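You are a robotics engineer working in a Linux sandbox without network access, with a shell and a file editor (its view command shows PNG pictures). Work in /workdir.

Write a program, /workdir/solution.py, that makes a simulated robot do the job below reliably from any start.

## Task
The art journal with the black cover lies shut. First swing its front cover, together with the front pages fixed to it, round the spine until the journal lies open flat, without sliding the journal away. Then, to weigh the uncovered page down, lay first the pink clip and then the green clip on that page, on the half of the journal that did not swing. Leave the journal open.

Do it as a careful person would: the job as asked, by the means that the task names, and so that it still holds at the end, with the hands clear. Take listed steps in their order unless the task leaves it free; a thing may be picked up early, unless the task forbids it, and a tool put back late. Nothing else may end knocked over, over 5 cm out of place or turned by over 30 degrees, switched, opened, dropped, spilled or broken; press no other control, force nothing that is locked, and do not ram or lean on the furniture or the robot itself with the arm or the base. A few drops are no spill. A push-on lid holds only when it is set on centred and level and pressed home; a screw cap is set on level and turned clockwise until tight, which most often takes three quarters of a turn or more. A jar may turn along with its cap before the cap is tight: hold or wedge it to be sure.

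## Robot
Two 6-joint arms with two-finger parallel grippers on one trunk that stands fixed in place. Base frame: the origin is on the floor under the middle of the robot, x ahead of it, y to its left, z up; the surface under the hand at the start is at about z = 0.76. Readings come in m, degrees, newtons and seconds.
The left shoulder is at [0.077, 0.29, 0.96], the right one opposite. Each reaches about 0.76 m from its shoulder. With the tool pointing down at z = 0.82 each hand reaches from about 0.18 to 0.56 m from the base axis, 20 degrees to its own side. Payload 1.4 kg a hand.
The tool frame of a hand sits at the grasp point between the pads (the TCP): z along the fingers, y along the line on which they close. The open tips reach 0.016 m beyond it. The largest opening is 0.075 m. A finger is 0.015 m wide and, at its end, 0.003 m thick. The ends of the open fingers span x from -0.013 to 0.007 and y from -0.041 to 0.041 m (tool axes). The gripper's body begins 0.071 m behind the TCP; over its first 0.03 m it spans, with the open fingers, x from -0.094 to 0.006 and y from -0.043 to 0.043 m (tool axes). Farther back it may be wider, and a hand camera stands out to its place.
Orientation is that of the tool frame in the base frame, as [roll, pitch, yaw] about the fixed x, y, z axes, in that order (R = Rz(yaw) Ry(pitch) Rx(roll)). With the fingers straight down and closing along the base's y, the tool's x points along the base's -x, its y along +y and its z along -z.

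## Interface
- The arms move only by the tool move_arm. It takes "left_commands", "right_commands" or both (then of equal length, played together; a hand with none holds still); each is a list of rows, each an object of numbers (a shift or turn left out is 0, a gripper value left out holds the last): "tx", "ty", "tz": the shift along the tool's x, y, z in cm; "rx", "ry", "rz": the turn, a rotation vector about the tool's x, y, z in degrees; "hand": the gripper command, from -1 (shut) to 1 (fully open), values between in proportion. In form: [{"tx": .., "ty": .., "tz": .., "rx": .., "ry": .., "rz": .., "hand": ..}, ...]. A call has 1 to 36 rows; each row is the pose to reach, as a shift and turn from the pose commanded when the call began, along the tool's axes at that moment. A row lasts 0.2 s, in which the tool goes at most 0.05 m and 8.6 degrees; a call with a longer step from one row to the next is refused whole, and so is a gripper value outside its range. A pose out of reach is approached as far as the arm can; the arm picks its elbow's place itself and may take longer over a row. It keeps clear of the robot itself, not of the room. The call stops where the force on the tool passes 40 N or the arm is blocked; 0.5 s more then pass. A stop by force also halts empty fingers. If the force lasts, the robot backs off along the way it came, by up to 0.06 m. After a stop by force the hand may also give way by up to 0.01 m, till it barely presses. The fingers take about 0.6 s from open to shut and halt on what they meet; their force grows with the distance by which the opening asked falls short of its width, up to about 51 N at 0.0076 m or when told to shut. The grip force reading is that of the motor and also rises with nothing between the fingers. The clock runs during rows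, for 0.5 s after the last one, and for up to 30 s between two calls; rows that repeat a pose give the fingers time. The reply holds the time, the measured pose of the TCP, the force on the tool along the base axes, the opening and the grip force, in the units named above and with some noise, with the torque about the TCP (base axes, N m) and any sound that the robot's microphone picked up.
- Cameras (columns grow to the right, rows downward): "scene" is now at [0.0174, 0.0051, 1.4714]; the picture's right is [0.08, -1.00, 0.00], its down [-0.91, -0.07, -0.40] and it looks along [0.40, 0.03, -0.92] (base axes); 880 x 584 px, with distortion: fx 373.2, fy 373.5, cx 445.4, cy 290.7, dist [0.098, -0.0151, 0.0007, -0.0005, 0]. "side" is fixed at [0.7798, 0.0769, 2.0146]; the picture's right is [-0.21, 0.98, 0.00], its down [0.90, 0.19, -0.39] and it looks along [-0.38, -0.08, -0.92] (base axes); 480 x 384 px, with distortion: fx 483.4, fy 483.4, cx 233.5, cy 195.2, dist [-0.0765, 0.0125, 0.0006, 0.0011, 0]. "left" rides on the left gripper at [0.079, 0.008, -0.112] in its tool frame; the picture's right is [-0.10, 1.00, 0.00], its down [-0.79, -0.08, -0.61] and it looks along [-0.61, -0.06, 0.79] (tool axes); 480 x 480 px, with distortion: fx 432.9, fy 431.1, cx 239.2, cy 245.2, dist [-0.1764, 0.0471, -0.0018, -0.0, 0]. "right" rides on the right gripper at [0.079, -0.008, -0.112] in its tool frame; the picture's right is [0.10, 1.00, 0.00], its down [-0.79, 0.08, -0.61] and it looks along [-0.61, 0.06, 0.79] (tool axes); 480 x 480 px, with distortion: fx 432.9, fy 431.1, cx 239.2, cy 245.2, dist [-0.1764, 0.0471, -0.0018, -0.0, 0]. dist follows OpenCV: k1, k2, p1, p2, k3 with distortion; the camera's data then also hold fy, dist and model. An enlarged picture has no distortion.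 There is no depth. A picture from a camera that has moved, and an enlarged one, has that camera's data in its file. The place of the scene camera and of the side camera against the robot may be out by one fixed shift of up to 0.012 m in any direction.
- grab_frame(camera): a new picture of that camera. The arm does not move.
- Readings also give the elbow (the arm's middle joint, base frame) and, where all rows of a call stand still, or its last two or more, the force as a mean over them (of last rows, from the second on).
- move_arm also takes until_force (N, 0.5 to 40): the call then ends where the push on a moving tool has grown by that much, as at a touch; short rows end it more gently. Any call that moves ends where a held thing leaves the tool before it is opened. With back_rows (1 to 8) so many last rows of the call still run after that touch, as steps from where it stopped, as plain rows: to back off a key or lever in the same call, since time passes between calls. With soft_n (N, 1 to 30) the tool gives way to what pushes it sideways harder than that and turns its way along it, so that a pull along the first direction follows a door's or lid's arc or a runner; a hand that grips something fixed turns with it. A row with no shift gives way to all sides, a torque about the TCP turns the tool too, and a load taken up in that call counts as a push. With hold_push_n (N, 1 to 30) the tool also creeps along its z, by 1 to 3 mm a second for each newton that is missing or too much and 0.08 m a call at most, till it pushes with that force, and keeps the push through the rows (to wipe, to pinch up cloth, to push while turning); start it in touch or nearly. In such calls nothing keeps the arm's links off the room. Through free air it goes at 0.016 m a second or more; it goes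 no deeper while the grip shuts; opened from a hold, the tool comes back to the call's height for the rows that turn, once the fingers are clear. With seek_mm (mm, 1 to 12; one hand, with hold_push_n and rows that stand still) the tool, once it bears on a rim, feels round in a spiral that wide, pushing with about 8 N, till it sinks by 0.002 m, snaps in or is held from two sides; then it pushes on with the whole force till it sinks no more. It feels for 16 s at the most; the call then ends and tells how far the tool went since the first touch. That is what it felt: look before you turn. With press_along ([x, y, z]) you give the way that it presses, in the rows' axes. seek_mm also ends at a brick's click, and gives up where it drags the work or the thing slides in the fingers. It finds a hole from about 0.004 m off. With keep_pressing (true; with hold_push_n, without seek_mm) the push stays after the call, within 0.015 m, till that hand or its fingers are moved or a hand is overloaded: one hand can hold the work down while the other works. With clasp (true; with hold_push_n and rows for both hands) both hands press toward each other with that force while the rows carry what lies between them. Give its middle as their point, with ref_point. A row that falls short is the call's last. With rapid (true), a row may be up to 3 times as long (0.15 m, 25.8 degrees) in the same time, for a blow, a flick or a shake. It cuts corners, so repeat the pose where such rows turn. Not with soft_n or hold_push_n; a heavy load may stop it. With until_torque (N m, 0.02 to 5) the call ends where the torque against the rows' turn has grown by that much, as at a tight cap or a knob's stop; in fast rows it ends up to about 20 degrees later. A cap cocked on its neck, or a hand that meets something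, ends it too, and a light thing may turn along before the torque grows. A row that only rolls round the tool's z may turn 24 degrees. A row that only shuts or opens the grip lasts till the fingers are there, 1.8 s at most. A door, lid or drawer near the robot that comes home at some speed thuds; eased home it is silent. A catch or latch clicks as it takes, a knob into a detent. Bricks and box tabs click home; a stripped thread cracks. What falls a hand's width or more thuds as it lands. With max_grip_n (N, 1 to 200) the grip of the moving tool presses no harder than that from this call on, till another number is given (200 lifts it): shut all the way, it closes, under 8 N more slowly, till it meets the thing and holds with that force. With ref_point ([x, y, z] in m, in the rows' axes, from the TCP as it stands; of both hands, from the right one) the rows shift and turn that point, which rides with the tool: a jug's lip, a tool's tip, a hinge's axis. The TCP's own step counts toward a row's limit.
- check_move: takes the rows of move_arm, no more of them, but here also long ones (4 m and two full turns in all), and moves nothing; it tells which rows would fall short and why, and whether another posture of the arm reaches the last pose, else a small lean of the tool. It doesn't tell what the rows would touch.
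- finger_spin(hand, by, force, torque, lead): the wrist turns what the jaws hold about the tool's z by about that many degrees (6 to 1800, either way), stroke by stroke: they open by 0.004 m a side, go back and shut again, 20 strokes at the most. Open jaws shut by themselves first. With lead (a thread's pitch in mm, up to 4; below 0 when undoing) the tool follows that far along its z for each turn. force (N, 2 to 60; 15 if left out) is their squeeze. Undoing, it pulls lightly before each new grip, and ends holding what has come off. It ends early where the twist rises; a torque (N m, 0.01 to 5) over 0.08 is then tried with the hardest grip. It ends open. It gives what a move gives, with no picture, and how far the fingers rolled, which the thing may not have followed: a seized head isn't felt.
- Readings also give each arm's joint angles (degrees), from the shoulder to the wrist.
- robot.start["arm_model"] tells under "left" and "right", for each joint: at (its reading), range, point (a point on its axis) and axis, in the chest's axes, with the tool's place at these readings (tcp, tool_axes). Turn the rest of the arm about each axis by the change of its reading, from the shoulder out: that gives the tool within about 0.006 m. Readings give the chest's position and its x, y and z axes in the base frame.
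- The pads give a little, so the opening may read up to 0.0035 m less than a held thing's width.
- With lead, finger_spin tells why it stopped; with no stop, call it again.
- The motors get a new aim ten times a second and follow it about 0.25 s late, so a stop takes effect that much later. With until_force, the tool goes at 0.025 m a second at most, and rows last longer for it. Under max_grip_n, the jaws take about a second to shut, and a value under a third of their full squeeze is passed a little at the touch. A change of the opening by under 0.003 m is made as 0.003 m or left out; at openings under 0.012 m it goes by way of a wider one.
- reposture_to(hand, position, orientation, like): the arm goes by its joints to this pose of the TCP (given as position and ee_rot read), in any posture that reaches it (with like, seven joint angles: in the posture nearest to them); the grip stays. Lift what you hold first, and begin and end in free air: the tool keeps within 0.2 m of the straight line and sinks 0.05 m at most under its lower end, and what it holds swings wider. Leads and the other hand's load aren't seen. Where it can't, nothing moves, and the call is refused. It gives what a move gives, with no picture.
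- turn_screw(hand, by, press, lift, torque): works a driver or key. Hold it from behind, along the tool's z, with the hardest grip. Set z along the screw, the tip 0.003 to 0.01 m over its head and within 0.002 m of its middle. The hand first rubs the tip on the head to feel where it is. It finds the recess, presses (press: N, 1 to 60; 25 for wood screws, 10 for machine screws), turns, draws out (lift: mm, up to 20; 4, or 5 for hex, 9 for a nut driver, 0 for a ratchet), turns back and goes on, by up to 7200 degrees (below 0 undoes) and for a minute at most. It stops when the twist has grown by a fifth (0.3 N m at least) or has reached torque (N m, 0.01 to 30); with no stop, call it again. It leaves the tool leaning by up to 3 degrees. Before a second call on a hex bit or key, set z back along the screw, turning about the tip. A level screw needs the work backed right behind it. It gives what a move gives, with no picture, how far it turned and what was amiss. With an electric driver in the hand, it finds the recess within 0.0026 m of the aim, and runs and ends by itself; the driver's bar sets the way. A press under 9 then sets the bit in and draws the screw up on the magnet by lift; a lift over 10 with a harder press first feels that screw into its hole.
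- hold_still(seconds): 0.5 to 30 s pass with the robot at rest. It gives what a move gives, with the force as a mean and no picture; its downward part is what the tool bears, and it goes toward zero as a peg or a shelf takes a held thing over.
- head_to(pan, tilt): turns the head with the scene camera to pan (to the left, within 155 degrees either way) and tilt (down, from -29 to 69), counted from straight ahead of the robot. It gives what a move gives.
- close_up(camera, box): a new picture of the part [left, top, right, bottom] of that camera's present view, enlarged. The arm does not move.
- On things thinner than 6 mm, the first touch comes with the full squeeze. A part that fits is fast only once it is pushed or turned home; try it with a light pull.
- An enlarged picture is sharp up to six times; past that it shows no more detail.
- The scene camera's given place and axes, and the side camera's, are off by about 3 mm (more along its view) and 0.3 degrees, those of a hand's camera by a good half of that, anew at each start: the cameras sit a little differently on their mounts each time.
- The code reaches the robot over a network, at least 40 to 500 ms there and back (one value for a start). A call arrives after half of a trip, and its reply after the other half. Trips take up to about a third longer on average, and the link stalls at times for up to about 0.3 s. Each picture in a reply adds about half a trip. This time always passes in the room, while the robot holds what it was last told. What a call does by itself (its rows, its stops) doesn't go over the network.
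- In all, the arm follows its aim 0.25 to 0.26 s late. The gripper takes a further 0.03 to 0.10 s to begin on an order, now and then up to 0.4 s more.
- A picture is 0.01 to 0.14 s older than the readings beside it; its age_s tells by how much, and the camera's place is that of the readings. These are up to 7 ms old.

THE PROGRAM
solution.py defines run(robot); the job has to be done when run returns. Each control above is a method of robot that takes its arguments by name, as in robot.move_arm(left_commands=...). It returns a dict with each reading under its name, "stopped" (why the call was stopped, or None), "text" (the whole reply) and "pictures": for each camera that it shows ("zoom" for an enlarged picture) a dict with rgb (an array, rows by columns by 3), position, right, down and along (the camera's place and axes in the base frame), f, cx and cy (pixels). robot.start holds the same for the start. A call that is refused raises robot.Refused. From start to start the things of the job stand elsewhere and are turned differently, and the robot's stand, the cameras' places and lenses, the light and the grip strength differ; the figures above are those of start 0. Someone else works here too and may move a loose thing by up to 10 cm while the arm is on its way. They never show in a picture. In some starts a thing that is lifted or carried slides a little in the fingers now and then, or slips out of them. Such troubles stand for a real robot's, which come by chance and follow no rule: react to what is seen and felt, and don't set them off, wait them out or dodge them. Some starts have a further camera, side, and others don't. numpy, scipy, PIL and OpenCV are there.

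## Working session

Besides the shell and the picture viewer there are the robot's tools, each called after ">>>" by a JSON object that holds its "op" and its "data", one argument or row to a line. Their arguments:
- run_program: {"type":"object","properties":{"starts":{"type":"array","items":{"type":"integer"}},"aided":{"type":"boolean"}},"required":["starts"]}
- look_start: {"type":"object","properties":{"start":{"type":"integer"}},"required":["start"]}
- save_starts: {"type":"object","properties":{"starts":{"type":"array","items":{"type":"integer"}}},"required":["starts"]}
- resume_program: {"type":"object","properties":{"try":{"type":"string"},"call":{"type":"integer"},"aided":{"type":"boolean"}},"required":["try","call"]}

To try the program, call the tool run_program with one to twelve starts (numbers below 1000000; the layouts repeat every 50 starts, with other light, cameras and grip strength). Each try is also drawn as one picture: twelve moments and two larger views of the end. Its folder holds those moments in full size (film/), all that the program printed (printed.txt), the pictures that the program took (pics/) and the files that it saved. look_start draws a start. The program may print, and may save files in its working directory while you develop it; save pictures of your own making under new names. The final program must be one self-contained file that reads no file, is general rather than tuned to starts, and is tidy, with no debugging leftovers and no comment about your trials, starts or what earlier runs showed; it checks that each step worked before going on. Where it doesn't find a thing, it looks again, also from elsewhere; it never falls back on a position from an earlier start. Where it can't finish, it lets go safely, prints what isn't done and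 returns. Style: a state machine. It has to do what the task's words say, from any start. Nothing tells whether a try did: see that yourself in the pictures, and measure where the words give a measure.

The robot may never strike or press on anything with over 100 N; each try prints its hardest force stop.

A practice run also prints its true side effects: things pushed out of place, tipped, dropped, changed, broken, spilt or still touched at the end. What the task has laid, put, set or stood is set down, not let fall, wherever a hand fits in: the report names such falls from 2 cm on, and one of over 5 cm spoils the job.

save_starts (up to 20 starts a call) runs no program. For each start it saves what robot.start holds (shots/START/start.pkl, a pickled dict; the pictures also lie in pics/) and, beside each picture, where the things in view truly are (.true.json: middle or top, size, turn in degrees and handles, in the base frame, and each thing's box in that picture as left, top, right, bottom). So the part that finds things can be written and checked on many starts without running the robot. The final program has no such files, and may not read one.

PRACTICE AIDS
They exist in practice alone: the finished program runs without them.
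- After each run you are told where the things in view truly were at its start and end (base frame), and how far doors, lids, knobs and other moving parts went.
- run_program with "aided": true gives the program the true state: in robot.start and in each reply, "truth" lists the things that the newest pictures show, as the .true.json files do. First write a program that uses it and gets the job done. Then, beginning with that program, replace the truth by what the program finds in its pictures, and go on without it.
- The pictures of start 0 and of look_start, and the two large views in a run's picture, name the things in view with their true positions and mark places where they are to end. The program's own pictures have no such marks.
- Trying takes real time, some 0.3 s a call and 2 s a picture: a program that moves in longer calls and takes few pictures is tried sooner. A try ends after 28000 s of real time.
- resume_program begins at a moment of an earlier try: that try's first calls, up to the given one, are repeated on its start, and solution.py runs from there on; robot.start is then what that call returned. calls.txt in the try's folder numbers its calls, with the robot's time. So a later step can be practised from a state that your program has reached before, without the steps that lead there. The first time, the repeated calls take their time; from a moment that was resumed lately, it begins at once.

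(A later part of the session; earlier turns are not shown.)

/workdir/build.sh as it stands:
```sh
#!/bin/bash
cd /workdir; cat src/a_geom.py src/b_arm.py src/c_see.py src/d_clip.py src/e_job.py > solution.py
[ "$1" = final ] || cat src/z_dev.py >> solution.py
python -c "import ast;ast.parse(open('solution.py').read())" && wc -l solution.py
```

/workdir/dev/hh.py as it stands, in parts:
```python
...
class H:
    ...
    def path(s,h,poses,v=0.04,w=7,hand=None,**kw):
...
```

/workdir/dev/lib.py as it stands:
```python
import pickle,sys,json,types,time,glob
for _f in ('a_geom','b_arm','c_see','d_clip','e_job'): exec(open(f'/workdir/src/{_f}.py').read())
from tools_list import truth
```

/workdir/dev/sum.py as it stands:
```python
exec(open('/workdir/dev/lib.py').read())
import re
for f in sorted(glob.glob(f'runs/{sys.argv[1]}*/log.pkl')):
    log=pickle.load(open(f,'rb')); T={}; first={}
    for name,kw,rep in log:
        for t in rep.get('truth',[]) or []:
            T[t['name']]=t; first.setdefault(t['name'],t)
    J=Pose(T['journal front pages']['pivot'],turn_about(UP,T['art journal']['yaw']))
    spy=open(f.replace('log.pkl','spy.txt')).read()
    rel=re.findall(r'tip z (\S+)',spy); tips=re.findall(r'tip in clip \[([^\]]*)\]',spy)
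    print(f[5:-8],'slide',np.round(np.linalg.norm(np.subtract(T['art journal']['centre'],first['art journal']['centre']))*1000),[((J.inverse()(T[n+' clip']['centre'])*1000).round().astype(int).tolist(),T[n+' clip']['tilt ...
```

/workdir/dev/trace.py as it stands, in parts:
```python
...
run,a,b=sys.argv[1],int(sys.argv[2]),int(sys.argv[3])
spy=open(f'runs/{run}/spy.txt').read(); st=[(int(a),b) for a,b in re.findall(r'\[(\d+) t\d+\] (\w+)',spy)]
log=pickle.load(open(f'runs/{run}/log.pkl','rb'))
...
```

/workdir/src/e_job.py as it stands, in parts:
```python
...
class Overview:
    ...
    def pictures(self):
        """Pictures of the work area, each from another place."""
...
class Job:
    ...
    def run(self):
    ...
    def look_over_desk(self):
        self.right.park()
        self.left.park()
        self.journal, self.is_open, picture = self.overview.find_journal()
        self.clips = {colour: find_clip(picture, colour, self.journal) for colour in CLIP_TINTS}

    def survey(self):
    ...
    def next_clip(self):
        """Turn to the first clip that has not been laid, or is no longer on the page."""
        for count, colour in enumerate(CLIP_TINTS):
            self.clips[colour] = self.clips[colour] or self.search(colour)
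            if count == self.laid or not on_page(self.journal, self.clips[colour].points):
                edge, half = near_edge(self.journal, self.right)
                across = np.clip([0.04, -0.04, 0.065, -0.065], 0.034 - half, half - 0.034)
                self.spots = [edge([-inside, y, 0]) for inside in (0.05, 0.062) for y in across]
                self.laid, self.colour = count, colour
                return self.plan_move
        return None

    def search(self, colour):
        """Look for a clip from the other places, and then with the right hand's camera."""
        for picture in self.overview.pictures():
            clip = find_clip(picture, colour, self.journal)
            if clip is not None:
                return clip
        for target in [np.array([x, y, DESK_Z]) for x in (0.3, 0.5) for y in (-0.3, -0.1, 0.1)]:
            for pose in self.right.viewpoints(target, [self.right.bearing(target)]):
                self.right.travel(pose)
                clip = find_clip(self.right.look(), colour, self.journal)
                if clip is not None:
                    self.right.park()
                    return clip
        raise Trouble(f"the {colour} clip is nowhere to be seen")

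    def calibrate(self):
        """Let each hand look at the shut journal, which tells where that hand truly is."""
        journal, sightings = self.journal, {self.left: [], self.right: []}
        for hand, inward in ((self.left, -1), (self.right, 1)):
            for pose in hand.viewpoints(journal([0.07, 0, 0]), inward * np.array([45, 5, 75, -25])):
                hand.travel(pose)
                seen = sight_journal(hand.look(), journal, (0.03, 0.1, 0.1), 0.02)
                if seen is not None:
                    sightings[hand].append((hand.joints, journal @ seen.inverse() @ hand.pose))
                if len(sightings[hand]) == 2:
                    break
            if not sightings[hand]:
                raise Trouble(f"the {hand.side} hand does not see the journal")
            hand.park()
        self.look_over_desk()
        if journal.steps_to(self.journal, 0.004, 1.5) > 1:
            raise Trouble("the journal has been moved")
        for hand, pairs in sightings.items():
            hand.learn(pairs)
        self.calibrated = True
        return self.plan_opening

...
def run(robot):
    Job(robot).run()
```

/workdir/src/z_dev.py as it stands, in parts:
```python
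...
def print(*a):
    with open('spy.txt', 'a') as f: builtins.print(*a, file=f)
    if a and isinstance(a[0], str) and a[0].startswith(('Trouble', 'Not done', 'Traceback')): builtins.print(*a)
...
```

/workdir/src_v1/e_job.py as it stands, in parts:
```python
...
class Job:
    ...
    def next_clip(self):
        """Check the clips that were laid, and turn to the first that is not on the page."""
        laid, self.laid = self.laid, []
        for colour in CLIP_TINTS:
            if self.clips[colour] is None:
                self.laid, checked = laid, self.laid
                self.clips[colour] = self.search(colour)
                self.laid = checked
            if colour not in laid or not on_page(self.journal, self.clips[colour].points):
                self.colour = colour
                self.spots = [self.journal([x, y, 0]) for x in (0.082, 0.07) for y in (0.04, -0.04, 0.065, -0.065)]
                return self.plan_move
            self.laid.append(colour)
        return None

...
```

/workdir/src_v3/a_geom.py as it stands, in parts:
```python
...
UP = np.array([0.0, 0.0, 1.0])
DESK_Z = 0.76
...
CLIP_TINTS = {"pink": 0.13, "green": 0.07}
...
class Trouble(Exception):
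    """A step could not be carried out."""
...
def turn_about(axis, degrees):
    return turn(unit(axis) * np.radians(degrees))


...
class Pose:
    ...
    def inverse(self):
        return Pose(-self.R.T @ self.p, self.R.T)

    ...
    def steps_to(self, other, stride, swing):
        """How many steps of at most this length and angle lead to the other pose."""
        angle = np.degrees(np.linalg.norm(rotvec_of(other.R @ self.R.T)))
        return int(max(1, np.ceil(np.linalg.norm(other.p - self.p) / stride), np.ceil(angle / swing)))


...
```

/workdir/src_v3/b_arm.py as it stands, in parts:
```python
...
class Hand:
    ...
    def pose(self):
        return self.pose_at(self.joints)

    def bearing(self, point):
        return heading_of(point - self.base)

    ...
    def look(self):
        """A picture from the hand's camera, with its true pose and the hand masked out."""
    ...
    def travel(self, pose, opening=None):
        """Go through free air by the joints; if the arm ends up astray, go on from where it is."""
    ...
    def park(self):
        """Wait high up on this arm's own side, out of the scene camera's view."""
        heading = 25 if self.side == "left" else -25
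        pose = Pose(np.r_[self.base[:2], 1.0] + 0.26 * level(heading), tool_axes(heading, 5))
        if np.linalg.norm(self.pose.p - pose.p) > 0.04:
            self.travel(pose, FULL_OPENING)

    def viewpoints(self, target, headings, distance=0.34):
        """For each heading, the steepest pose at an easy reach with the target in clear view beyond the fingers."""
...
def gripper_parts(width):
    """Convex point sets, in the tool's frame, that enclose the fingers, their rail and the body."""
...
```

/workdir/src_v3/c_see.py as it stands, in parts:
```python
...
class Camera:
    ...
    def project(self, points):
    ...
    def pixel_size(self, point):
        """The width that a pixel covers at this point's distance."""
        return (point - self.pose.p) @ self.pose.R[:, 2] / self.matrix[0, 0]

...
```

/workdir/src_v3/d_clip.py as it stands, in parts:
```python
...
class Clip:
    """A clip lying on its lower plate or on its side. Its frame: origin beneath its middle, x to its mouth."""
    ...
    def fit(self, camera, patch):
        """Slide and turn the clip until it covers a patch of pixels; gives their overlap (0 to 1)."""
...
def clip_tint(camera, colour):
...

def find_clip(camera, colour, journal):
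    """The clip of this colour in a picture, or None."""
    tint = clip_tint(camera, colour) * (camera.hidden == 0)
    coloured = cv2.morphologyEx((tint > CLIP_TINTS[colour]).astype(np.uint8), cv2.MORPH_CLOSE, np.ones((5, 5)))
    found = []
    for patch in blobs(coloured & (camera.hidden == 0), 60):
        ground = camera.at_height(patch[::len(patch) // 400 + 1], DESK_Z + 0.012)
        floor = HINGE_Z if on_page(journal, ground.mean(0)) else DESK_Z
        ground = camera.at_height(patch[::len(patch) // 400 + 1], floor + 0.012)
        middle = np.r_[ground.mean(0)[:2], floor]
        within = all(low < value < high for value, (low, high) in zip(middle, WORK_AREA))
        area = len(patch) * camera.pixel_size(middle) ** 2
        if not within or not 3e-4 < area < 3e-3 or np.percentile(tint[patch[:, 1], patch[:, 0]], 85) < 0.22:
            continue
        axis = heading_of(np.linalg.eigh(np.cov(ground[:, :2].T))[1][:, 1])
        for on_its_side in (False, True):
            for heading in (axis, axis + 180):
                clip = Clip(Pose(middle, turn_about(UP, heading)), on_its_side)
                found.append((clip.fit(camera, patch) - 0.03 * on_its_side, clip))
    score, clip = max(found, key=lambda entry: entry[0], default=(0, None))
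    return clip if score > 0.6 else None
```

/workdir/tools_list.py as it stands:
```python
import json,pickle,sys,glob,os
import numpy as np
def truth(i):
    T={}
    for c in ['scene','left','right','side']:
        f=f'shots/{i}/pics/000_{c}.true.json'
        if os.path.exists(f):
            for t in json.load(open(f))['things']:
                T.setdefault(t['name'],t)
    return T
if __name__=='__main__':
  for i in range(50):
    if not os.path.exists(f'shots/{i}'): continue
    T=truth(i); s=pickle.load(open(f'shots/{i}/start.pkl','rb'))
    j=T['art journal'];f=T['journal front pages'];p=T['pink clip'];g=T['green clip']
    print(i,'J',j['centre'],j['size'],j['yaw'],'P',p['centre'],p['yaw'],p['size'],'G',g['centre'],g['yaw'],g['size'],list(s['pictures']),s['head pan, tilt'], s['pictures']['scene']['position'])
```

View /workdir/v/retries.png

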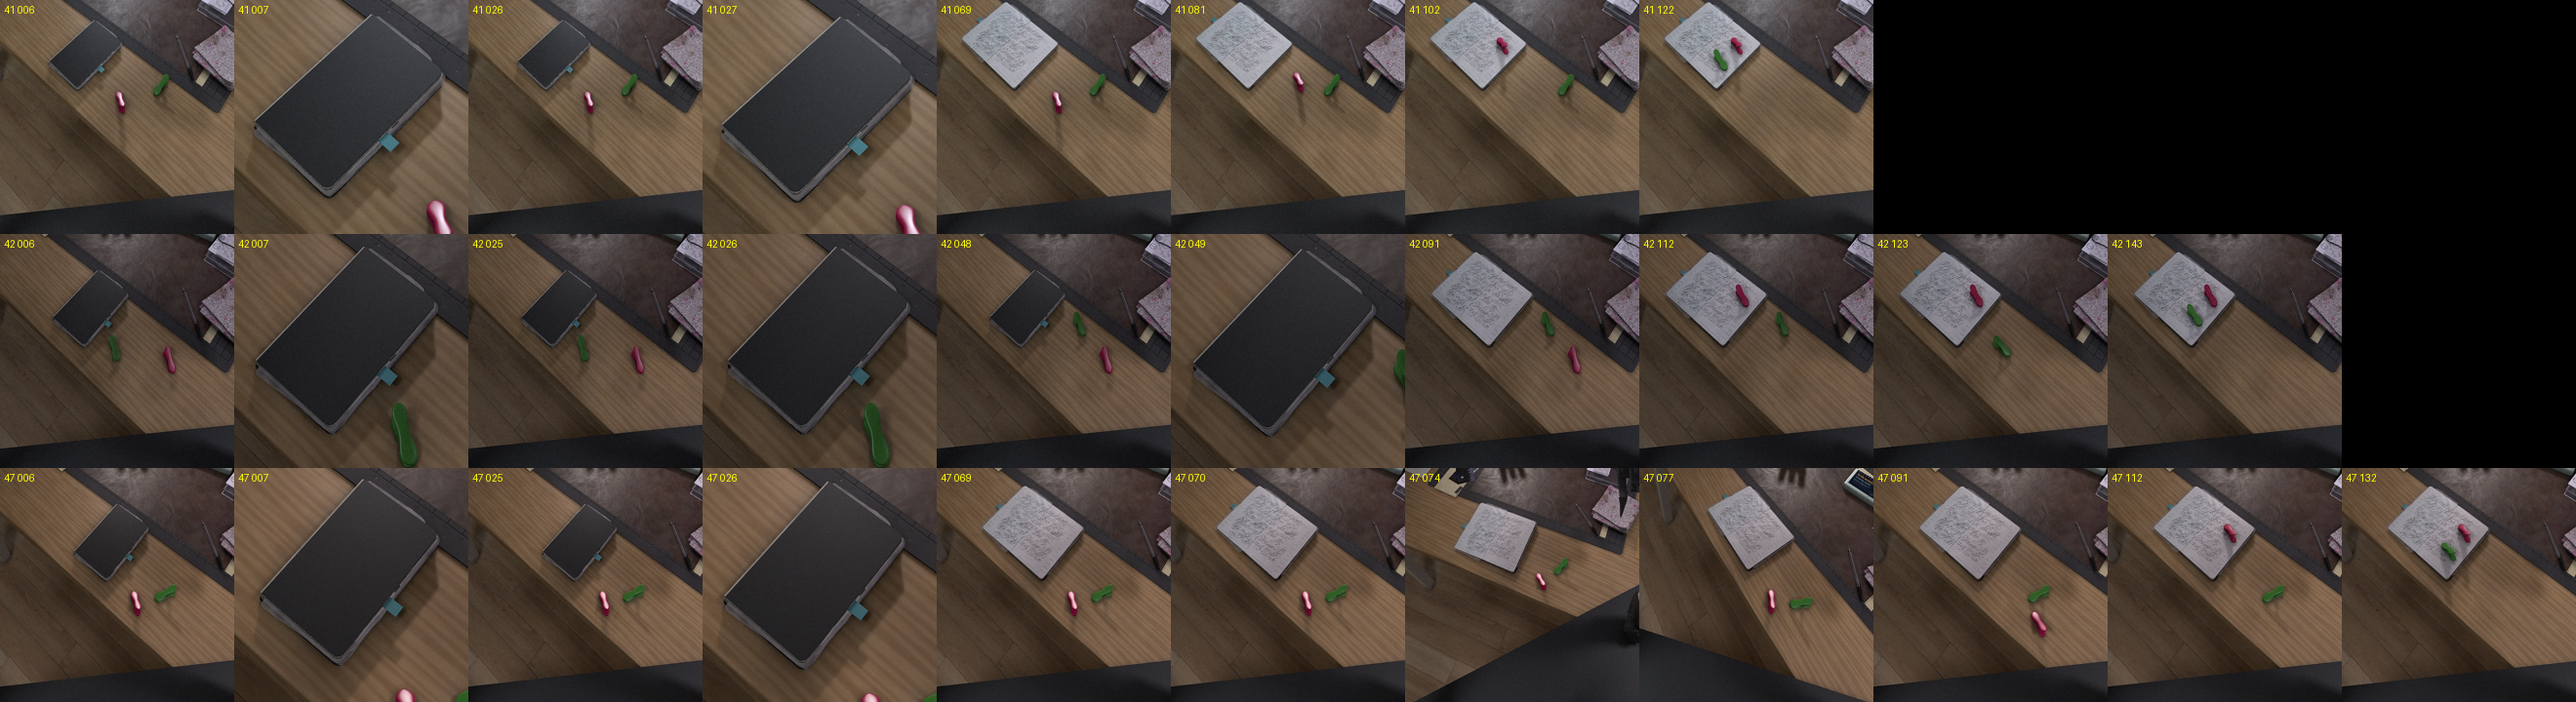

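```bash
cd /workdir; cat runs/033_start47/pics/006_zoom.json | head -c 900; echo; sed -n 50,75p runs/033_start47/calls.txt | cut -c1-140; grep -l "search" runs/*/spy.txt | wc -l;  grep -l "search" runs/*/spy.txt | tr '\n' ' '; ls runs/*/spy.txt | wc -l; ls dev
```

```text
{"position": [0.0289, -0.0067, 1.4817], "right": [-0.0888, -0.9961, 0.0], "down": [-0.845, 0.0753, -0.5295], "along": [0.5274, -0.047, -0.8483], "f": 709.2, "cx": 417.1, "cy": 234.9, "age_s": 0.036}
50 85.3 s move_arm
51 86.5 s move_arm
52 89.6 s move_arm
53 91.4 s move_arm
54 95.3 s move_arm
55 95.6 s close_up
56 96.4 s close_up
57 98.2 s head_to
58 98.5 s grab_frame
59 99.0 s close_up
60 101.0 s head_to
61 101.3 s grab_frame
62 101.8 s close_up
63 105.4 s move_arm
64 105.7 s grab_frame
65 106.2 s grab_frame
66 108.1 s move_arm
67 108.4 s grab_frame
68 108.9 s grab_frame
69 111.3 s move_arm
70 113.1 s move_arm
71 116.2 s move_arm
72 117.7 s head_to
73 118.0 s grab_frame
74 118.5 s close_up
75 122.6 s move_arm
2
runs/014_start57/spy.txt runs/014_start77/spy.txt 92
base.py
clipcol.py
clipfit.py
clipfit2.py
d4.pkl
devs.py
ex1.py
ex2.py
ex3.py
feas.py
fuzz.py
hh.py
lib.py
mont.py
openview.py
per.py
replay.py
show.py
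sum.py
t1.py
t10.py
t11.py
t12.py
t13.py
t14.py
t15.py
t16.py
t17.py
t18.py
t2.py
t3.py
t4.py
t5.py
t6.py
t7.py
t8.py
t9.py
trace.py
```

```bash
cd /workdir; cat > dev/glare.py <<'EOF'
exec(open('/workdir/dev/lib.py').read())
import os
from multiprocessing import Pool
from PIL import Image
if len(sys.argv)>1: exec(open(sys.argv[1]).read())
def load(f):
    d=json.load(open(f[:-4]+'.json')); d['rgb']=np.array(Image.open(f).convert('RGB')); return d
def work(run):
    out=[]
    if os.path.exists(run+'/log.pkl'):
        log=pickle.load(open(run+'/log.pkl','rb')); T={}
        for k,(name,kw,rep) in enumerate(log):
            tr={t['name']:t for t in rep.get('truth',[]) or []}; T.update(tr)
            if name=='close_up' and 'journal front pages' in T and 'art journal' in T:
                b=kw['box']
                if b[2]-b[0]<300 and kw['camera']=='scene': continue
                if kw['camera']!='scene': continue
                J=Pose(T['journal front pages']['pivot'],turn_about(UP,T['art journal']['yaw']))
                cam=Camera(rep['pictures']['zoom'])
                for c in CLIP_TINTS:
                    if c+' clip' not in tr: continue
                    t=tr[c+' clip']; clip=find_clip(cam,c,J)
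                    out.append((run,k,c,None if clip is None else (np.linalg.norm((clip.pose.p-t['centre'])[:2])*1000,(clip.pose.heading-t['yaw']+180)%360-180,clip.on_its_side,t['tilt'])))
    return out
if __name__=='__main__':
    runs=[r for r in sorted(glob.glob('runs/0*')) if int(r[5:8])>=13]
    cv2.setNumThreads(1)
    with Pool(8) as p: res=sum(p.map(work,runs),[])
    pickle.dump(res,open('dev/glare_%s.pkl'%('new' if len(sys.argv)>1 else 'old'),'wb'))
    print(len(res),'sightings; missed:',[(r[5:],k,c) for r,k,c,x in res if x is None])
    print('bad:',[(r[5:],k,c,np.round(x[:2]).tolist(),x[2:]) for r,k,c,x in res if x is not None and (x[0]>25 or abs(x[1])>15 or x[2]!=(x[3]>60))])
EOF
nproc; time python dev/glare.py
```

```text
2
1340 sightings; missed: [('014_start57', 5, 'pink'), ('014_start57', 17, 'pink'), ('014_start57', 48, 'pink'), ('014_start57', 49, 'pink'), ('014_start77', 35, 'pink'), ('014_start77', 66, 'pink'), ('014_start77', 67, 'pink'), ('014_start77', 70, 'pink'), ('014_start77', 73, 'pink')]
bad: [('014_start57', 52, 'pink', [21.0, -169.0], (False, 0)), ('014_start66', 5, 'pink', [11.0, 178.0], (False, 0)), ('014_start66', 17, 'pink', [10.0, 179.0], (False, 0)), ('014_start66', 91, 'pink', [11.0, 178.0], (False, 0)), ('014_start66', 102, 'pink', [11.0, 178.0], (False, 0)), ('014_start66', 114, 'pink', [11.0, 178.0], (False, 0)), ('014_start66', 148, 'pink', [10.0, 179.0], (False, 0)), ('014_start66', 204, 'pink', [11.0, 178.0], (False, 0)), ('014_start66', 216, 'pink', [10.0, 179.0], (False, 0)), ('016_start66', 5, 'pink', [11.0, 178.0], (False, 0)), ('016_start66', 17, 'pink', [11.0, 179.0], (False, 0)), ('023_start86', 60, 'pink', [8.0, -179.0], (False, 0)), ('023_start86', 113, 'pink', [9.0, -180.0], (False, 0)), ('023_start86', 129, 'pink',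 [8.0, 180.0], (False, 0)), ('023_start86', 136, 'pink', [7.0, -180.0], (False, 0)), ('023_start86', 175, 'pink', [7.0, -180.0], (False, 0)), ('023_start86', 198, 'pink', [7.0, -180.0], (False, 0)), ('023_start86', 251, 'pink', [8.0, 180.0], (False, 0)), ('023_start86', 274, 'pink', [7.0, -180.0], (False, 0)), ('023_start86', 290, 'pink', [8.0, -180.0], (False, 0)), ('023_start86', 297, 'pink', [8.0, 180.0], (False, 0)), ('023_start86', 336, 'pink', [7.0, -180.0], (False, 0)), ('023_start86', 343, 'pink', [7.0, 180.0], (False, 0)), ('023_start86', 366, 'pink', [7.0, -180.0], (False, 0)), ('023_start86', 389, 'pink', [8.0, -180.0], (False, 0)), ('025_start86', 19, 'pink', [8.0, -179.0], (False, 0)), ('025_start86', 61, 'pink', [7.0, -180.0], (False, 0)), ('025_start86', 68, 'pink', [7.0, -180.0], (False, 0)), ('025_start86', 84, 'pink', [7.0, -180.0], (False, 0)), ('025_start86', 91, 'pink', [9.0, -180.0], (False, 0)), ('025_start86', 107, 'pink', [7.0, -180.0], (False, 0)), ('025_start86', 130, 'pink', [8.0, -178.0], (False, 0)), ('025_start86', 137, 'pink', [7.0, -179.0], (False, 0)), ('027_start186', 41, 'pink', [5.0, 179.0], (False, 0)), ('030_start186', 157, 'pink', [5.0, -180.0], (False, 0)), ('030_start186', 174, 'pink', [4.0, 179.0], (False, 0)), ('030_start186', 196, 'pink', [5.0, 180.0], (False, 0)), ('031_start486', 5, 'pink', [12.0, 179.0], (False, 0)), ('031_start486', 27, 'pink', [11.0, -179.0], (False, 0)), ('031_start486', 48, 'pink', [12.0, 179.0], (False, 0)), ('031_start486', 87, 'pink', [11.0, -180.0], (False, 0))]
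real	0m58.547s
user	1m43.442s
sys	0m4.798s
```

```bash
cd /workdir; cat > dev/glare2.py <<'EOF'
exec(open('/workdir/dev/lib.py').read())
from PIL import Image
def load(f):
    d=json.load(open(f[:-4]+'.json')); d['rgb']=np.array(Image.open(f).convert('RGB')); return d
cases=[(load(f'runs/033_start47/pics/{n}_zoom.png'),(0.343,-0.111)) for n in ('006','074','077')]+[(load('runs/033_start41/pics/006_zoom.png'),(0.436,-0.078))]
for r,k in (('014_start57',5),('014_start77',35),('014_start66',5),('031_start486',5)):
    log=pickle.load(open(f'runs/{r}/log.pkl','rb')); rep=log[k][2]
    cases.append((rep['pictures']['zoom'],[t for t in rep['truth'] if t['name']=='pink clip'][0]['centre'][:2]))
tiles=[]
for pic,xy in cases:
    cam=Camera(pic); u,v=cam.project([*xy,0.77])[0].astype(int); h=int(0.05/cam.pixel_size(np.array([*xy,0.77])))
    tint=clip_tint(cam,'pink'); col=cv2.morphologyEx((tint>0.13).astype(np.uint8),cv2.MORPH_CLOSE,np.ones((5,5)))
    sl=np.s_[max(v-h,0):v+h,max(u-h,0):u+h]
    a=cv2.resize(np.asarray(pic['rgb'])[sl],(200,200),interpolation=cv2.INTER_NEAREST); b=cv2.resize(np.dstack([col[sl]*255]*3),(200,200),interpolation=cv2.INTER_NEAREST)
    tiles.append(np.vstack([a,b]))
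    c=cam.rgb[sl]; print(h,'max',c.reshape(-1,3)[c.sum(2).argmax()].round(),'median clip',np.median(c[col[sl]>0],axis=0).round(),'area',round((col[sl]>0).sum()*cam.pixel_size(np.array([*xy,0.77]))**2*1e6),'p85',np.percentile(tint[sl][col[sl]>0],85).round(2))
Image.fromarray(np.hstack(tiles)).save('v/glare.png')
EOF
python dev/glare2.py
```

```text
45 max [245. 211. 218.] median clip [99. 19. 43.] area 685 p85 0.53
35 max [247. 209. 218.] median clip [100.  21.  44.] area 607 p85 0.54
41 max [243. 206. 213.] median clip [99. 20. 43.] area 783 p85 0.54
43 max [253. 240. 251.] median clip [93. 21. 43.] area 683 p85 0.51
44 max [125.  78.  83.] median clip [95. 29. 41.] area 768 p85 0.25
44 max [150.  98. 105.] median clip [98. 26. 41.] area 782 p85 0.37
46 max [119.  88.  67.] median clip [100.  20.  40.] area 1152 p85 0.4
45 max [131.  66.  73.] median clip [110.  23.  40.] area 999 p85 0.35
```

View /workdir/v/glare.png

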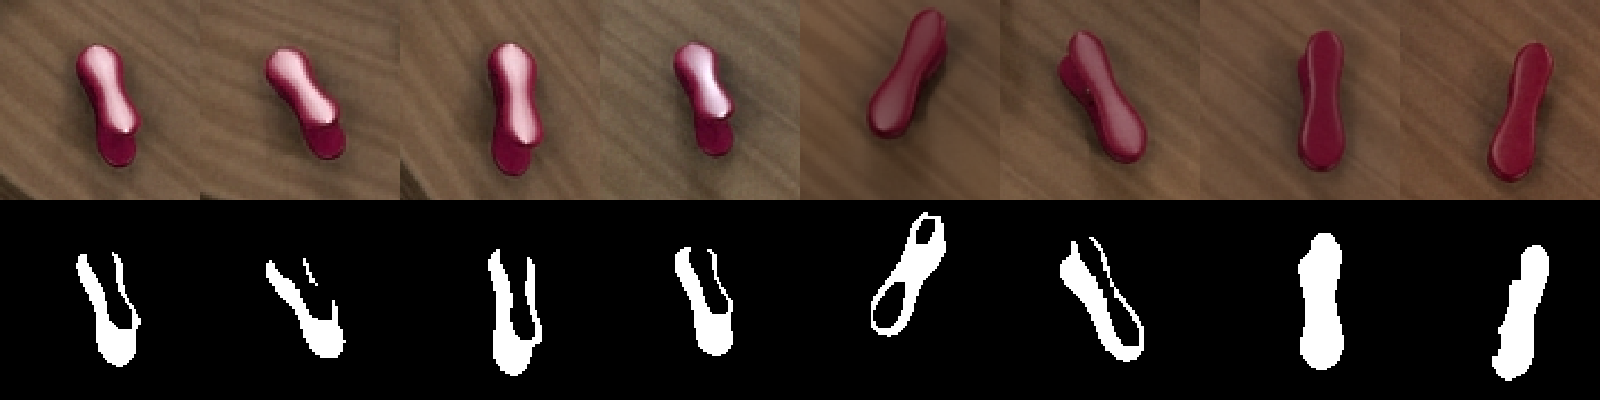

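```bash
cd /workdir; cp src/d_clip.py dev/d_clip_old.py; python - <<'EOF'
p='src/d_clip.py'; s=open(p).read()
s=s.replace('''def find_clip(camera, colour, journal):
''','''def filled(patch):
    """A patch with its hollows filled, such as glare leaves in a glossy thing's colour."""
    picture = np.zeros(patch.max(0)[::-1] + 1, np.uint8)
    return np.argwhere(cv2.fillConvexPoly(picture, cv2.convexHull(patch), 1))[:, ::-1]


def find_clip(camera, colour, journal):
''')
s=s.replace('''        for on_its_side in (False, True):
            for heading in (axis, axis + 180):
                clip = Clip(Pose(middle, turn_about(UP, heading)), on_its_side)
                found.append((clip.fit(camera, patch) - 0.03 * on_its_side, clip))
''','''        for pixels, doubt in ((patch, 0.0), (filled(patch), 0.08)):
            for on_its_side, heading in product((False, True), (axis, axis + 180)):
                clip = Clip(Pose(middle, turn_about(UP, heading)), on_its_side)
                found.append((clip.fit(camera, pixels) - doubt - 0.03 * on_its_side, clip))
''')
open(p,'w').write(s)
EOF
cat > dev/glare3.py <<'EOF'
exec(open('/workdir/dev/lib.py').read())
import os,re
from multiprocessing import Pool
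from PIL import Image
new=find_clip
src=open('dev/d_clip_old.py').read(); exec(src[src.index('def find_clip'):]); old=find_clip
def desc(c,t): return None if c is None else (round(np.linalg.norm((c.pose.p-t['centre'])[:2])*1000),round((c.pose.heading-t['yaw']+180)%360-180),int(c.on_its_side))
def work(run):
    out=[]; n=0
    if not os.path.exists(run+'/log.pkl'): return 0,out
    log=pickle.load(open(run+'/log.pkl','rb')); T={}
    spy=open(run+'/spy.txt').read(); st=[(int(a),b) for a,b in re.findall(r'\[(\d+) t\d+\] (\w+)',spy)]
    width=0.075
    for k,(name,kw,rep) in enumerate(log):
        tr={t['name']:t for t in rep.get('truth',[]) or []}; T.update(tr); width=rep.get('right_width',width)
        if 'journal front pages' not in T or 'art journal' not in T or k==0: continue
        state=[b for q,b in st if q<k][-1]
        J=Pose(T['journal front pages']['pivot'],turn_about(UP,T['art journal']['yaw']))
        if name=='close_up' and kw['camera']=='scene' and kw['box'][2]-kw['box'][0]>=300: cam=Camera(rep['pictures']['zoom']); kind='over'
        elif name=='grab_frame' and kw['camera']=='right' and state=='pick' and log[min(k+1,len(log)-1)][0]!='grab_frame':
            cam=Camera(rep['pictures']['right']); kind='hand'
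            s=log[0][2]; read=Pose(s['right_position'],Rotation.from_euler('xyz',s['right_ee_rot'],degrees=True).as_matrix())
            tool=cam.pose@(read.inverse()@Camera(s['pictures']['right']).pose).inverse()
            for part in gripper_parts(width): cv2.fillConvexPoly(cam.hidden,cv2.convexHull(cam.project(tool(part)).astype(np.int32)),1)
        else: continue
        for c in CLIP_TINTS:
            if c+' clip' not in T: continue
            t=T[c+' clip']; a,b=old(cam,c,J),new(cam,c,J); n+=1
            if (a is None)!=(b is None) or (a is not None and (a.pose.steps_to(b.pose,0.0015,3)>1 or a.on_its_side!=b.on_its_side)):
                out.append((run[5:],k,kind,c,desc(a,t),desc(b,t),t['tilt']))
    return n,out
if __name__=='__main__':
    runs=[r for r in sorted(glob.glob('runs/0*')) if int(r[5:8])>=13 and int(r[5:8]) not in (23,25)]
    cv2.setNumThreads(1)
    with Pool(2) as p: res=p.map(work,runs,1)
    print(sum(n for n,_ in res),'sightings')
    for _,o in res:
        for x in o: print(*x)
EOF
time python dev/glare3.py
```

```text
multiprocessing.pool.RemoteTraceback: 
"""
Traceback (most recent call last):
  File "/workdir/dev/glare3.py", line 12, in work
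    spy=open(run+'/spy.txt').read(); st=[(int(a),b) for a,b in re.findall(r'\[(\d+) t\d+\] (\w+)',spy)]
        ~~~~^^^^^^^^^^^^^^^^
FileNotFoundError: [Errno 2] No such file or directory: 'runs/013_start2/spy.txt'
"""

The above exception was the direct cause of the following exception:

Traceback (most recent call last):
  File "/workdir/dev/glare3.py", line 35, in <module>
    with Pool(2) as p: res=p.map(work,runs,1)
                           ~~~~~^^^^^^^^^^^^^
FileNotFoundError: [Errno 2] No such file or directory: 'runs/013_start2/spy.txt'

real	3m28.973s
user	6m26.012s
sys	0m3.249s
```

```bash
cd /workdir; sed -i "s#if not os.path.exists(run+'/log.pkl'): return 0,out#if not os.path.exists(run+'/log.pkl') or not os.path.exists(run+'/spy.txt'): return 0,out#" dev/glare3.py; time python dev/glare3.py
```

```text
2378 sightings
014_start54 95 hand pink (18, 57, 0) (36, 115, 0) 1
014_start57 5 over pink None (17, -176, 0) 0
014_start57 17 over pink None (17, -176, 0) 0
014_start57 48 over pink None (17, -176, 0) 0
014_start57 49 over pink None (17, -176, 0) 0
014_start57 52 over pink (21, -169, 0) (19, -174, 0) 0
014_start60 48 over green (3, 1, 0) (3, 1, 0) 0
014_start60 65 over green (3, 1, 0) (3, 1, 0) 0
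014_start77 35 over pink None (3, -2, 0) 0
014_start77 66 over pink None (4, -1, 0) 0
014_start77 67 over pink None (2, -179, 0) 0
014_start77 70 over pink None (2, 176, 0) 0
014_start77 73 over pink None (4, 0, 0) 0
016_start68 35 over pink (7, -3, 0) (8, -1, 0) 0
017_start110 17 over green (4, 2, 0) (2, 1, 0) 0
017_start110 67 hand pink None (30, -29, 0) 1
018_start125 60 over pink (7, -14, 1) (4, -18, 0) 91
018_start125 68 hand pink None (21, -159, 1) 91
018_start125 68 hand green (32, -2, 0) (33, -7, 0) 0
018_start128 17 over pink (6, -2, 0) (5, 2, 0) 0
019_start218 64 over pink (5, -3, 0) (4, 1, 0) 0
019_start222 53 over green (5, -2, 0) (5, -1, 0) 0
026_start86 19 over pink (7, 1, 0) (8, 0, 0) 0
026_start86 69 over pink (5, 1, 0) (8, -179, 0) 0
027_start136 35 over pink (8, 1, 0) (9, -179, 0) 0
027_start186 5 over pink (5, 0, 0) (5, 180, 0) 0
027_start186 21 over pink (6, 0, 0) (5, -1, 0) 0
027_start186 85 over pink (7, 0, 0) (4, 0, 0) 0
027_start274 105 hand green None (16, 22, 0) 91
029_start186 101 over pink (6, 2, 0) (5, 178, 0) 0
030_start186 82 over pink (6, 0, 0) (4, 179, 0) 0
030_start186 157 over pink (5, -180, 0) (5, -1, 0) 0
030_start186 216 over pink (6, 0, 0) (5, -3, 0) 0
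031_start186 27 over pink (6, -2, 0) (5, 179, 0) 0
031_start186 46 over pink (7, 0, 0) (5, 179, 0) 0
032_start409 40 over green (3, -1, 0) (5, 0, 0) 0
032_start409 73 over green (3, -1, 0) (5, 0, 0) 0
032_start422 93 over pink (8, -2, 0) (8, 1, 0) 0
032_start460 75 hand pink (32, -9, 0) (32, -176, 0) 1
032_start468 40 over pink (12, 0, 0) (10, 4, 0) 0
032_start468 73 over pink (11, 0, 0) (9, 2, 0) 0
real	3m25.321s
user	6m31.545s
sys	0m3.245s
```

```bash
cd /workdir; cat > dev/glare4.py <<'EOF'
exec(open('/workdir/dev/lib.py').read())
from PIL import Image
src=open('src/d_clip.py').read(); f=src[src.index('def find_clip'):]
f=f.replace('found.append((clip.fit(camera, pixels) - doubt - 0.03 * on_its_side, clip))','found.append((clip.fit(camera, pixels) - 0.03 * on_its_side, doubt))').replace("    score, clip = max(found, key=lambda entry: entry[0], default=(0, None))\n    return clip if score > 0.6 else None","    return [round(max([s for s,d in found if (d>0)==k],default=0),2) for k in (0,1)]")
exec(f)
cases="014_start54 95 pink,014_start57 5 pink,014_start57 52 pink,014_start77 35 pink,014_start77 67 pink,014_start77 70 pink,014_start77 73 pink,017_start110 67 pink,018_start125 60 pink,018_start125 68 pink,018_start125 68 green,026_start86 69 pink,027_start274 105 green,032_start460 75 pink,032_start468 40 pink,031_start186 27 pink".split(',')
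tiles=[]
for c in cases:
    r,k,col=c.split(); k=int(k); log=pickle.load(open(f'runs/{r}/log.pkl','rb')); T={}; width=.075
    for name,kw,rep in log[:k+1]: T.update({t['name']:t for t in rep.get('truth',[]) or []}); width=rep.get('right_width',width)
    J=Pose(T['journal front pages']['pivot'],turn_about(UP,T['art journal']['yaw']))
    pic=list(rep['pictures'].values())[0]; cam=Camera(pic)
    if name=='grab_frame':
        s=log[0][2]; read=Pose(s['right_position'],Rotation.from_euler('xyz',s['right_ee_rot'],degrees=True).as_matrix())
        tool=cam.pose@(read.inverse()@Camera(s['pictures']['right']).pose).inverse()
        for part in gripper_parts(width): cv2.fillConvexPoly(cam.hidden,cv2.convexHull(cam.project(tool(part)).astype(np.int32)),1)
        tiles.append(cv2.resize(np.asarray(pic['rgb']),(240,240)))
    print(c,name,find_clip(cam,col,J))
def load(f):
    d=json.load(open(f[:-4]+'.json')); d['rgb']=np.array(Image.open(f).convert('RGB')); return d
J=Pose([2,2,0],np.eye(3))
for n in ('47/pics/006','47/pics/074','47/pics/077','47/pics/091','41/pics/006','41/pics/081'): print(n,find_clip(Camera(load(f'runs/033_start{n}_zoom.png')),'pink',J))
Image.fromarray(np.hstack(tiles)).save('v/glare.png')
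EOF
python dev/glare4.py
```

```text
014_start54 95 pink grab_frame [np.float64(0.81), np.float64(0.9)]
014_start57 5 pink close_up [np.float64(0.57), np.float64(0.87)]
014_start57 52 pink close_up [np.float64(0.62), np.float64(0.87)]
014_start77 35 pink close_up [np.float64(0.54), np.float64(0.86)]
014_start77 67 pink close_up [np.float64(0.52), np.float64(0.81)]
014_start77 70 pink close_up [np.float64(0.56), np.float64(0.79)]
014_start77 73 pink close_up [np.float64(0.55), np.float64(0.87)]
017_start110 67 pink grab_frame [np.float64(0.58), np.float64(0.8)]
018_start125 60 pink close_up [np.float64(0.65), np.float64(0.74)]
018_start125 68 pink grab_frame [np.float64(0.48), np.float64(0.75)]
018_start125 68 green grab_frame [np.float64(0.8), np.float64(0.9)]
026_start86 69 pink close_up [np.float64(0.77), np.float64(0.86)]
027_start274 105 green grab_frame [np.float64(0.57), np.float64(0.75)]
032_start460 75 pink grab_frame [np.float64(0.65), np.float64(0.75)]
032_start468 40 pink close_up [np.float64(0.61), np.float64(0.71)]
031_start186 27 pink close_up [np.float64(0.78), np.float64(0.86)]
47/pics/006 [np.float64(0.55), np.float64(0.86)]
47/pics/074 [np.float64(0.53), np.float64(0.79)]
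47/pics/077 [np.float64(0.6), np.float64(0.87)]
47/pics/091 [np.float64(0.73), np.float64(0.88)]
41/pics/006 [np.float64(0.59), np.float64(0.87)]
41/pics/081 [np.float64(0.68), np.float64(0.87)]
```

View /workdir/v/glare.png

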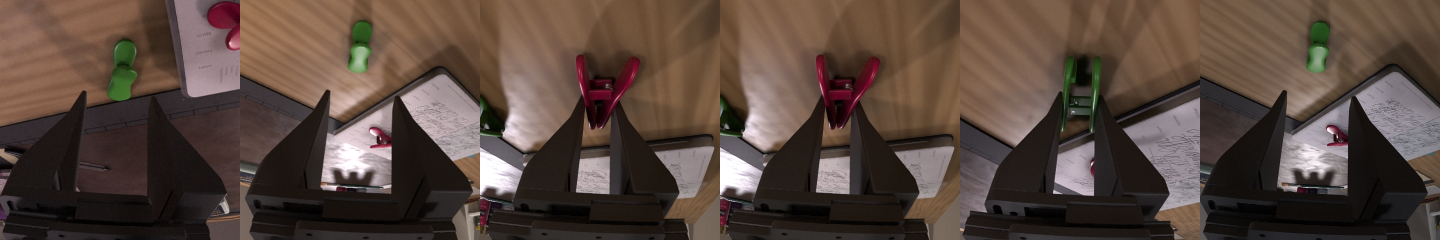

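```bash
cd /workdir; python - <<'EOF'
p='src/d_clip.py'; s=open(p).read()
s=s.replace("(filled(patch), 0.08)","(filled(patch), 0.15)")
open(p,'w').write(s)
p='src/e_job.py'; s=open(p).read()
s=s.replace("""        self.clips = {colour: find_clip(picture, colour, self.journal) for colour in CLIP_TINTS}
""","""        self.clips = {colour: find_clip(picture, colour, self.journal) or self.search(colour) for colour in CLIP_TINTS}
""")
s=s.replace("""            self.clips[colour] = self.clips[colour] or self.search(colour)
""","""            if self.clips[colour] is None:
                raise Trouble(f"the {colour} clip is nowhere to be seen")
""")
old=s[s.index("    def search(self, colour):"):s.index("    def calibrate(self):")]
new='''    def other_views(self):
        """Pictures of the desk from the other places, and then from the right hand's camera."""
        yield from self.overview.pictures()
        for target in [np.array([x, y, DESK_Z]) for x in (0.3, 0.5) for y in (-0.3, -0.1, 0.1)]:
            for pose in self.right.viewpoints(target, [self.right.bearing(target)]):
                self.right.travel(pose)
                yield self.right.look()

    def search(self, colour):
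        """A clip that the first picture did not show, or None."""
        sightings = (find_clip(picture, colour, self.journal) for picture in self.other_views())
        clip = next(filter(None, sightings), None)
        self.right.park()
        return clip

'''
s=s.replace(old,new)
open(p,'w').write(s)
EOF
./build.sh; awk 'length>120' src/[a-e]_*.py; time python dev/glare3.py
```

```text
1360 solution.py
2378 sightings
014_start57 5 over pink None (17, -176, 0) 0
014_start57 17 over pink None (17, -176, 0) 0
014_start57 48 over pink None (17, -176, 0) 0
014_start57 49 over pink None (17, -176, 0) 0
014_start57 52 over pink (21, -169, 0) (19, -174, 0) 0
014_start60 48 over green (3, 1, 0) (3, 1, 0) 0
014_start60 65 over green (3, 1, 0) (3, 1, 0) 0
014_start77 35 over pink None (3, -2, 0) 0
014_start77 66 over pink None (4, -1, 0) 0
014_start77 67 over pink None (2, -179, 0) 0
014_start77 70 over pink None (2, 176, 0) 0
014_start77 73 over pink None (4, 0, 0) 0
017_start110 17 over green (4, 2, 0) (2, 1, 0) 0
017_start110 67 hand pink None (30, -29, 0) 1
019_start218 64 over pink (5, -3, 0) (4, 1, 0) 0
019_start222 53 over green (5, -2, 0) (5, -1, 0) 0
real	3m23.525s
user	6m34.859s
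sys	0m3.085s
```

```bash
cd /workdir; ./build.sh; cat >> solution.py <<'EOF'
_fc = find_clip
_n = [0]
def find_clip(camera, colour, journal):
    if colour == 'green' and camera.size[0] != 480:
        _n[0] += 1
        if _n[0] <= 10: return None
    return _fc(camera, colour, journal)
EOF
```

```text
1360 solution.py
```

>>> {"op": "run_program", "data": {
  "starts": [97,92],
  "aided": true
}}

```text
start 97: the program ran to its end; ended at 173 s after 133 calls; force stops 0; side effects: none; picture: runs/034_start97/film.png
truly, at the start (base frame, m): journal front pages middle [0.532, -0.062, 0.777], turned to -0.0 degrees (shut 0.0, open 183.0); pink clip middle [0.343, -0.111, 0.768], turned 5.0 degrees; art journal middle [0.533, -0.064, 0.767], turned -135.0 degrees; green clip middle [0.356, -0.199, 0.768], turned 106.0 degrees; green clip jaw middle [0.356, -0.196, 0.778], turned to -0.0 degrees (shut 0.0, open 34.0); pink clip jaw middle [0.346, -0.111, 0.778], turned to -0.0 degrees (shut 0.0, open 34.0); pen cap middle [0.436, -0.386, 0.769], turned -175.0 degrees; written journal page middle [0.533, -0.061, 0.773], turned to -0.0 degrees (shut 0.0, open 181.0); blank journal page middle [0.533, -0.061, 0.773], turned to -0.0 degrees (shut 0.0, open 181.0); ballpoint pen middle [0.504, -0.378, 0.768], turned -175.0 degrees
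truly, at the end (base frame, m): journal front pages middle [0.627, 0.034, 0.767], turned to 182.1 degrees (shut 0.0, open 183.0); pink clip middle [0.549, -0.1, 0.784], turned 10.0 degrees; art journal middle [0.533, -0.065, 0.767], turned -134.0 degrees; green clip middle [0.497, -0.046, 0.781], turned 29.0 degrees; pen cap middle [0.436, -0.386, 0.769], turned -175.0 degrees; kraft art board middle [0.267, -0.556, 0.761], turned -42.0 degrees; ballpoint pen middle [0.504, -0.378, 0.768], turned -175.0 degrees; paint towel middle [0.474, -0.516, 0.774], its own corners [[0.505, -0.407, 0.766], [0.495, -0.41, 0.772], [0.484, -0.402, 0.776], [0.509, -0.413, 0.783]], 27% lying open; heat tool switch middle [0.432, -0.768, 0.812], slid to 0.0 (shut 0.0, open 0.012); heat tool middle [0.406, -0.76, 0.784], turned 163.0 degrees; pink clip jaw middle [0.554, -0.109, 0.784], turned to -0.0 degrees (shut 0.0, open 34.0); cling stamp middle [0.66, -0.524, 0.769], turned -135.0 degrees
truly, parts that move: journal front pages turns from 0 (shut) to 183 (open) degrees: -0 at the start, -0 to 182.1 on the way, 182.1 at the end; green clip jaw turns from 0 (shut) to 34 (open) degrees: -0 at the start, -0 to 0.1 on the way, -0 at the end; pink clip jaw turns from 0 (shut) to 34 (open) degrees: -0 at the start, -0 to -0 on the way, -0 at the end; written journal page turns from 0 (shut) to 181 (open) degrees: -0 at the start, -0 to -0 on the way, -0 at the end; blank journal page turns from 0 (shut) to 181 (open) degrees: -0 at the start, -0 to -0 on the way, -0 at the end; heat tool switch slides from 0 (shut) to 12 (open) mm: 0 at the start, 0 to 0 on the way, 0 at the end
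Trouble in carry: the right arm stopped: stopped in row 9 (right hand): the held thing left the tool; the commanded pose is now the measured one

start 92: the program ran to its end; ended at 201 s after 146 calls; force stops 0; side effects: none; picture: runs/034_start92/film.png
truly, at the start (base frame, m): journal front pages middle [0.532, 0.009, 0.777], turned to -0.0 degrees (shut 0.0, open 183.0); pink clip middle [0.351, -0.208, 0.768], turned -169.0 degrees; art journal middle [0.533, 0.007, 0.767], turned -135.0 degrees; green clip middle [0.397, -0.052, 0.768], turned -168.0 degrees; pink clip jaw middle [0.348, -0.208, 0.778], turned to -0.0 degrees (shut 0.0, open 34.0); green clip jaw middle [0.394, -0.052, 0.778], turned to -0.0 degrees (shut 0.0, open 34.0); pen cap middle [0.436, -0.315, 0.769], turned -175.0 degrees; ballpoint pen middle [0.504, -0.308, 0.768], turned -175.0 degrees; written journal page middle [0.533, 0.01, 0.773], turned to -0.0 degrees (shut 0.0, open 181.0); blank journal page middle [0.533, 0.01, 0.773], turned to -0.0 degrees (shut 0.0, open 181.0); paint towel middle [0.474, -0.445, 0.774], its own corners [[0.505, -0.337, 0.766], [0.495, -0.339, 0.772], [0.484, -0.331, 0.776], [0.509, -0.342, 0.783]], 27% lying open; kraft art board middle [0.267, -0.486, 0.761], turned -42.0 degrees
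truly, at the end (base frame, m): journal front pages middle [0.631, 0.106, 0.768], turned to 182.1 degrees (shut 0.0, open 183.0); pink clip middle [0.552, -0.024, 0.782], turned -151.0 degrees; art journal middle [0.535, 0.009, 0.767], turned -136.0 degrees; green clip middle [0.498, 0.032, 0.781], turned -144.0 degrees; kraft art board middle [0.267, -0.486, 0.761], turned -42.0 degrees; pen cap middle [0.436, -0.315, 0.769], turned -175.0 degrees; paint towel middle [0.474, -0.445, 0.774], its own corners [[0.505, -0.337, 0.766], [0.495, -0.339, 0.772], [0.484, -0.331, 0.776], [0.509, -0.342, 0.783]], 27% lying open; ballpoint pen middle [0.504, -0.308, 0.768], turned -175.0 degrees; wooden stamp middle [0.166, -0.619, 0.773], turned -138.0 degrees; wooden stamp middle [0.219, -0.672, 0.773], turned -131.0 degrees; heat tool middle [0.406, -0.689, 0.784], turned 163.0 degrees; wooden stamp middle [0.205, -0.757, 0.773], turned -143.0 degrees; cling stamp middle [0.66, -0.454, 0.769], turned -135.0 degrees
truly, parts that move: journal front pages turns from 0 (shut) to 183 (open) degrees: -0 at the start, -0 to 182.1 on the way, 182.1 at the end; pink clip jaw turns from 0 (shut) to 34 (open) degrees: -0 at the start, -0 to -0 on the way, -0 at the end; green clip jaw turns from 0 (shut) to 34 (open) degrees: -0 at the start, -0 to -0 on the way, -0 at the end; written journal page turns from 0 (shut) to 181 (open) degrees: -0 at the start, -0 to -0 on the way, -0 at the end; blank journal page turns from 0 (shut) to 181 (open) degrees: -0 at the start, -0 to -0 on the way, -0 at the end
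Trouble in pick: the green clip is not where it was
```

```bash
cd /workdir; python dev/sum.py 034; grep -v sway runs/034_start97/spy.txt | cut -c1-150 | grep -v "journal (" 
```

```text
034_start92 slide 3.0 [([79, 39, 8], 1), ([79, -39, 7], 1)] rel ['8.2', '4.1'] tips ['-2.5 -1.2 5.', '3.6 -0.3 3.7'] hook ['144.8 -11.3  -6.3'] Trouble 1
034_start97 slide 1.0 [([83, 37, 10], 90), ([80, -38, 7], 1)] rel ['4.9', '4.4'] tips ['-3.3 -0.7 3.9', '-0.4 -0.5 3.5', '-3.2 0.3 3.'] hook ['144.8 -11.9  -6.3'] Trouble 1
[0 t0] survey
  # 4 pink ([0.343, -0.111, 0.768], 5.0, 0)
  # 4 green ([0.356, -0.199, 0.768], 106.0, 0)
[6 t6] search
[15 t11] calibrate
[33 t32] search
  cal [-0.6  0.2 -0.3  1.4  0.4 -1.6] [ 4.7 -9.8  1.1]
  cal [-1.5  0.4 -0.6  3.6 -1.2  1.6] [11.1 -3.5  2. ]
[41 t36] plan_opening
  way (False, 1, 0, 25) None
[41 t36] hook
  sight 45 [-3.9 -2.2  2.4] [ 0.7  0.2 -0.2] [  26.   15.  140.  -26.   76. -105.] [-1.5  0.4 -0.6  3.6 -1.2  1.6]
  sight 49 [-3.5 -2.7  1.6] [ 0.7  0.3 -0.4] [  27.   28.  141.  -41.   76. -105.] [-1.5  0.4 -0.6  3.6 -1.2  1.6]
  tip [144.8 -11.9  -6.3] tabshift [-3.5 -2.7  1.6] None
[50 t53] lift
  tip [ 90.5 -13.3 105.9] tabshift [-3.5 -2.7  1.6] 50
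[60 t62] take_over
[67 t74] lay_open
[71 t86] survey
[75 t91] search
[79 t93] plan_move
  move pink 15 [82.5 40.   0. ]
[79 t93] pick
  width 0.0186 tip in clip [-3.3 -0.7  3.9] side False err [ 9.2 -1.9]
[89 t106] carry
  # 91 STOP stopped in row 9 (right hand): the held thing left the tool; the commanded pose is now the measured one
  # 91 TEXT stopped in row 9 (right hand): the held thing left the tool; the commanded pose is now the measured one
  # 91 pink ([0.488, -0.18, 0.77], 14.0, 91)
Trouble in carry: the right arm stopped: stopped in row 9 (right hand): the held thing left the tool; the commanded pose is now the measured one
[91 t110] put_down
[91 t110] back_off
[93 t113] survey
[97 t117] plan_move
  move pink 15 [82.5 40.   0. ]
[97 t117] pick
  width 0.0204 tip in clip [-0.4 -0.5  3.5] side True err [ 6.5 -6.9]
[106 t130] carry
  release: width 0.0196 tip z 4.9
  # 111 pink ([0.548, -0.1, 0.784], 9.0, 90)
[113 t140] survey
[115 t143] plan_move
  move green 15 [ 82.5 -40.    0. ]
[115 t143] pick
  width 0.0182 tip in clip [-3.2  0.3  3. ] side False err [2.3 1.4]
[124 t157] carry
  release: width 0.0176 tip z 4.4
  # 129 green ([0.496, -0.045, 0.781], 29.0, 1)
[131 t170] survey
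The journal is open, both clips are on it.
```

```bash
cd /workdir; ./build.sh final; awk 'length>120' solution.py; grep -c "pickle\|truth\|Spy\|_fc" solution.py; tail -5 solution.py; cp solution.py solution_final_c.py; mkdir -p src_v4; cp src/[a-e]_*.py src_v4/; ls runs | grep -c "start\(501\|507\|514\|522\|527\|534\|536\|539\|541\|547\)$"
```

```text
1287 solution.py
0
        return self.survey


def run(robot):
    Job(robot).run()
0
```

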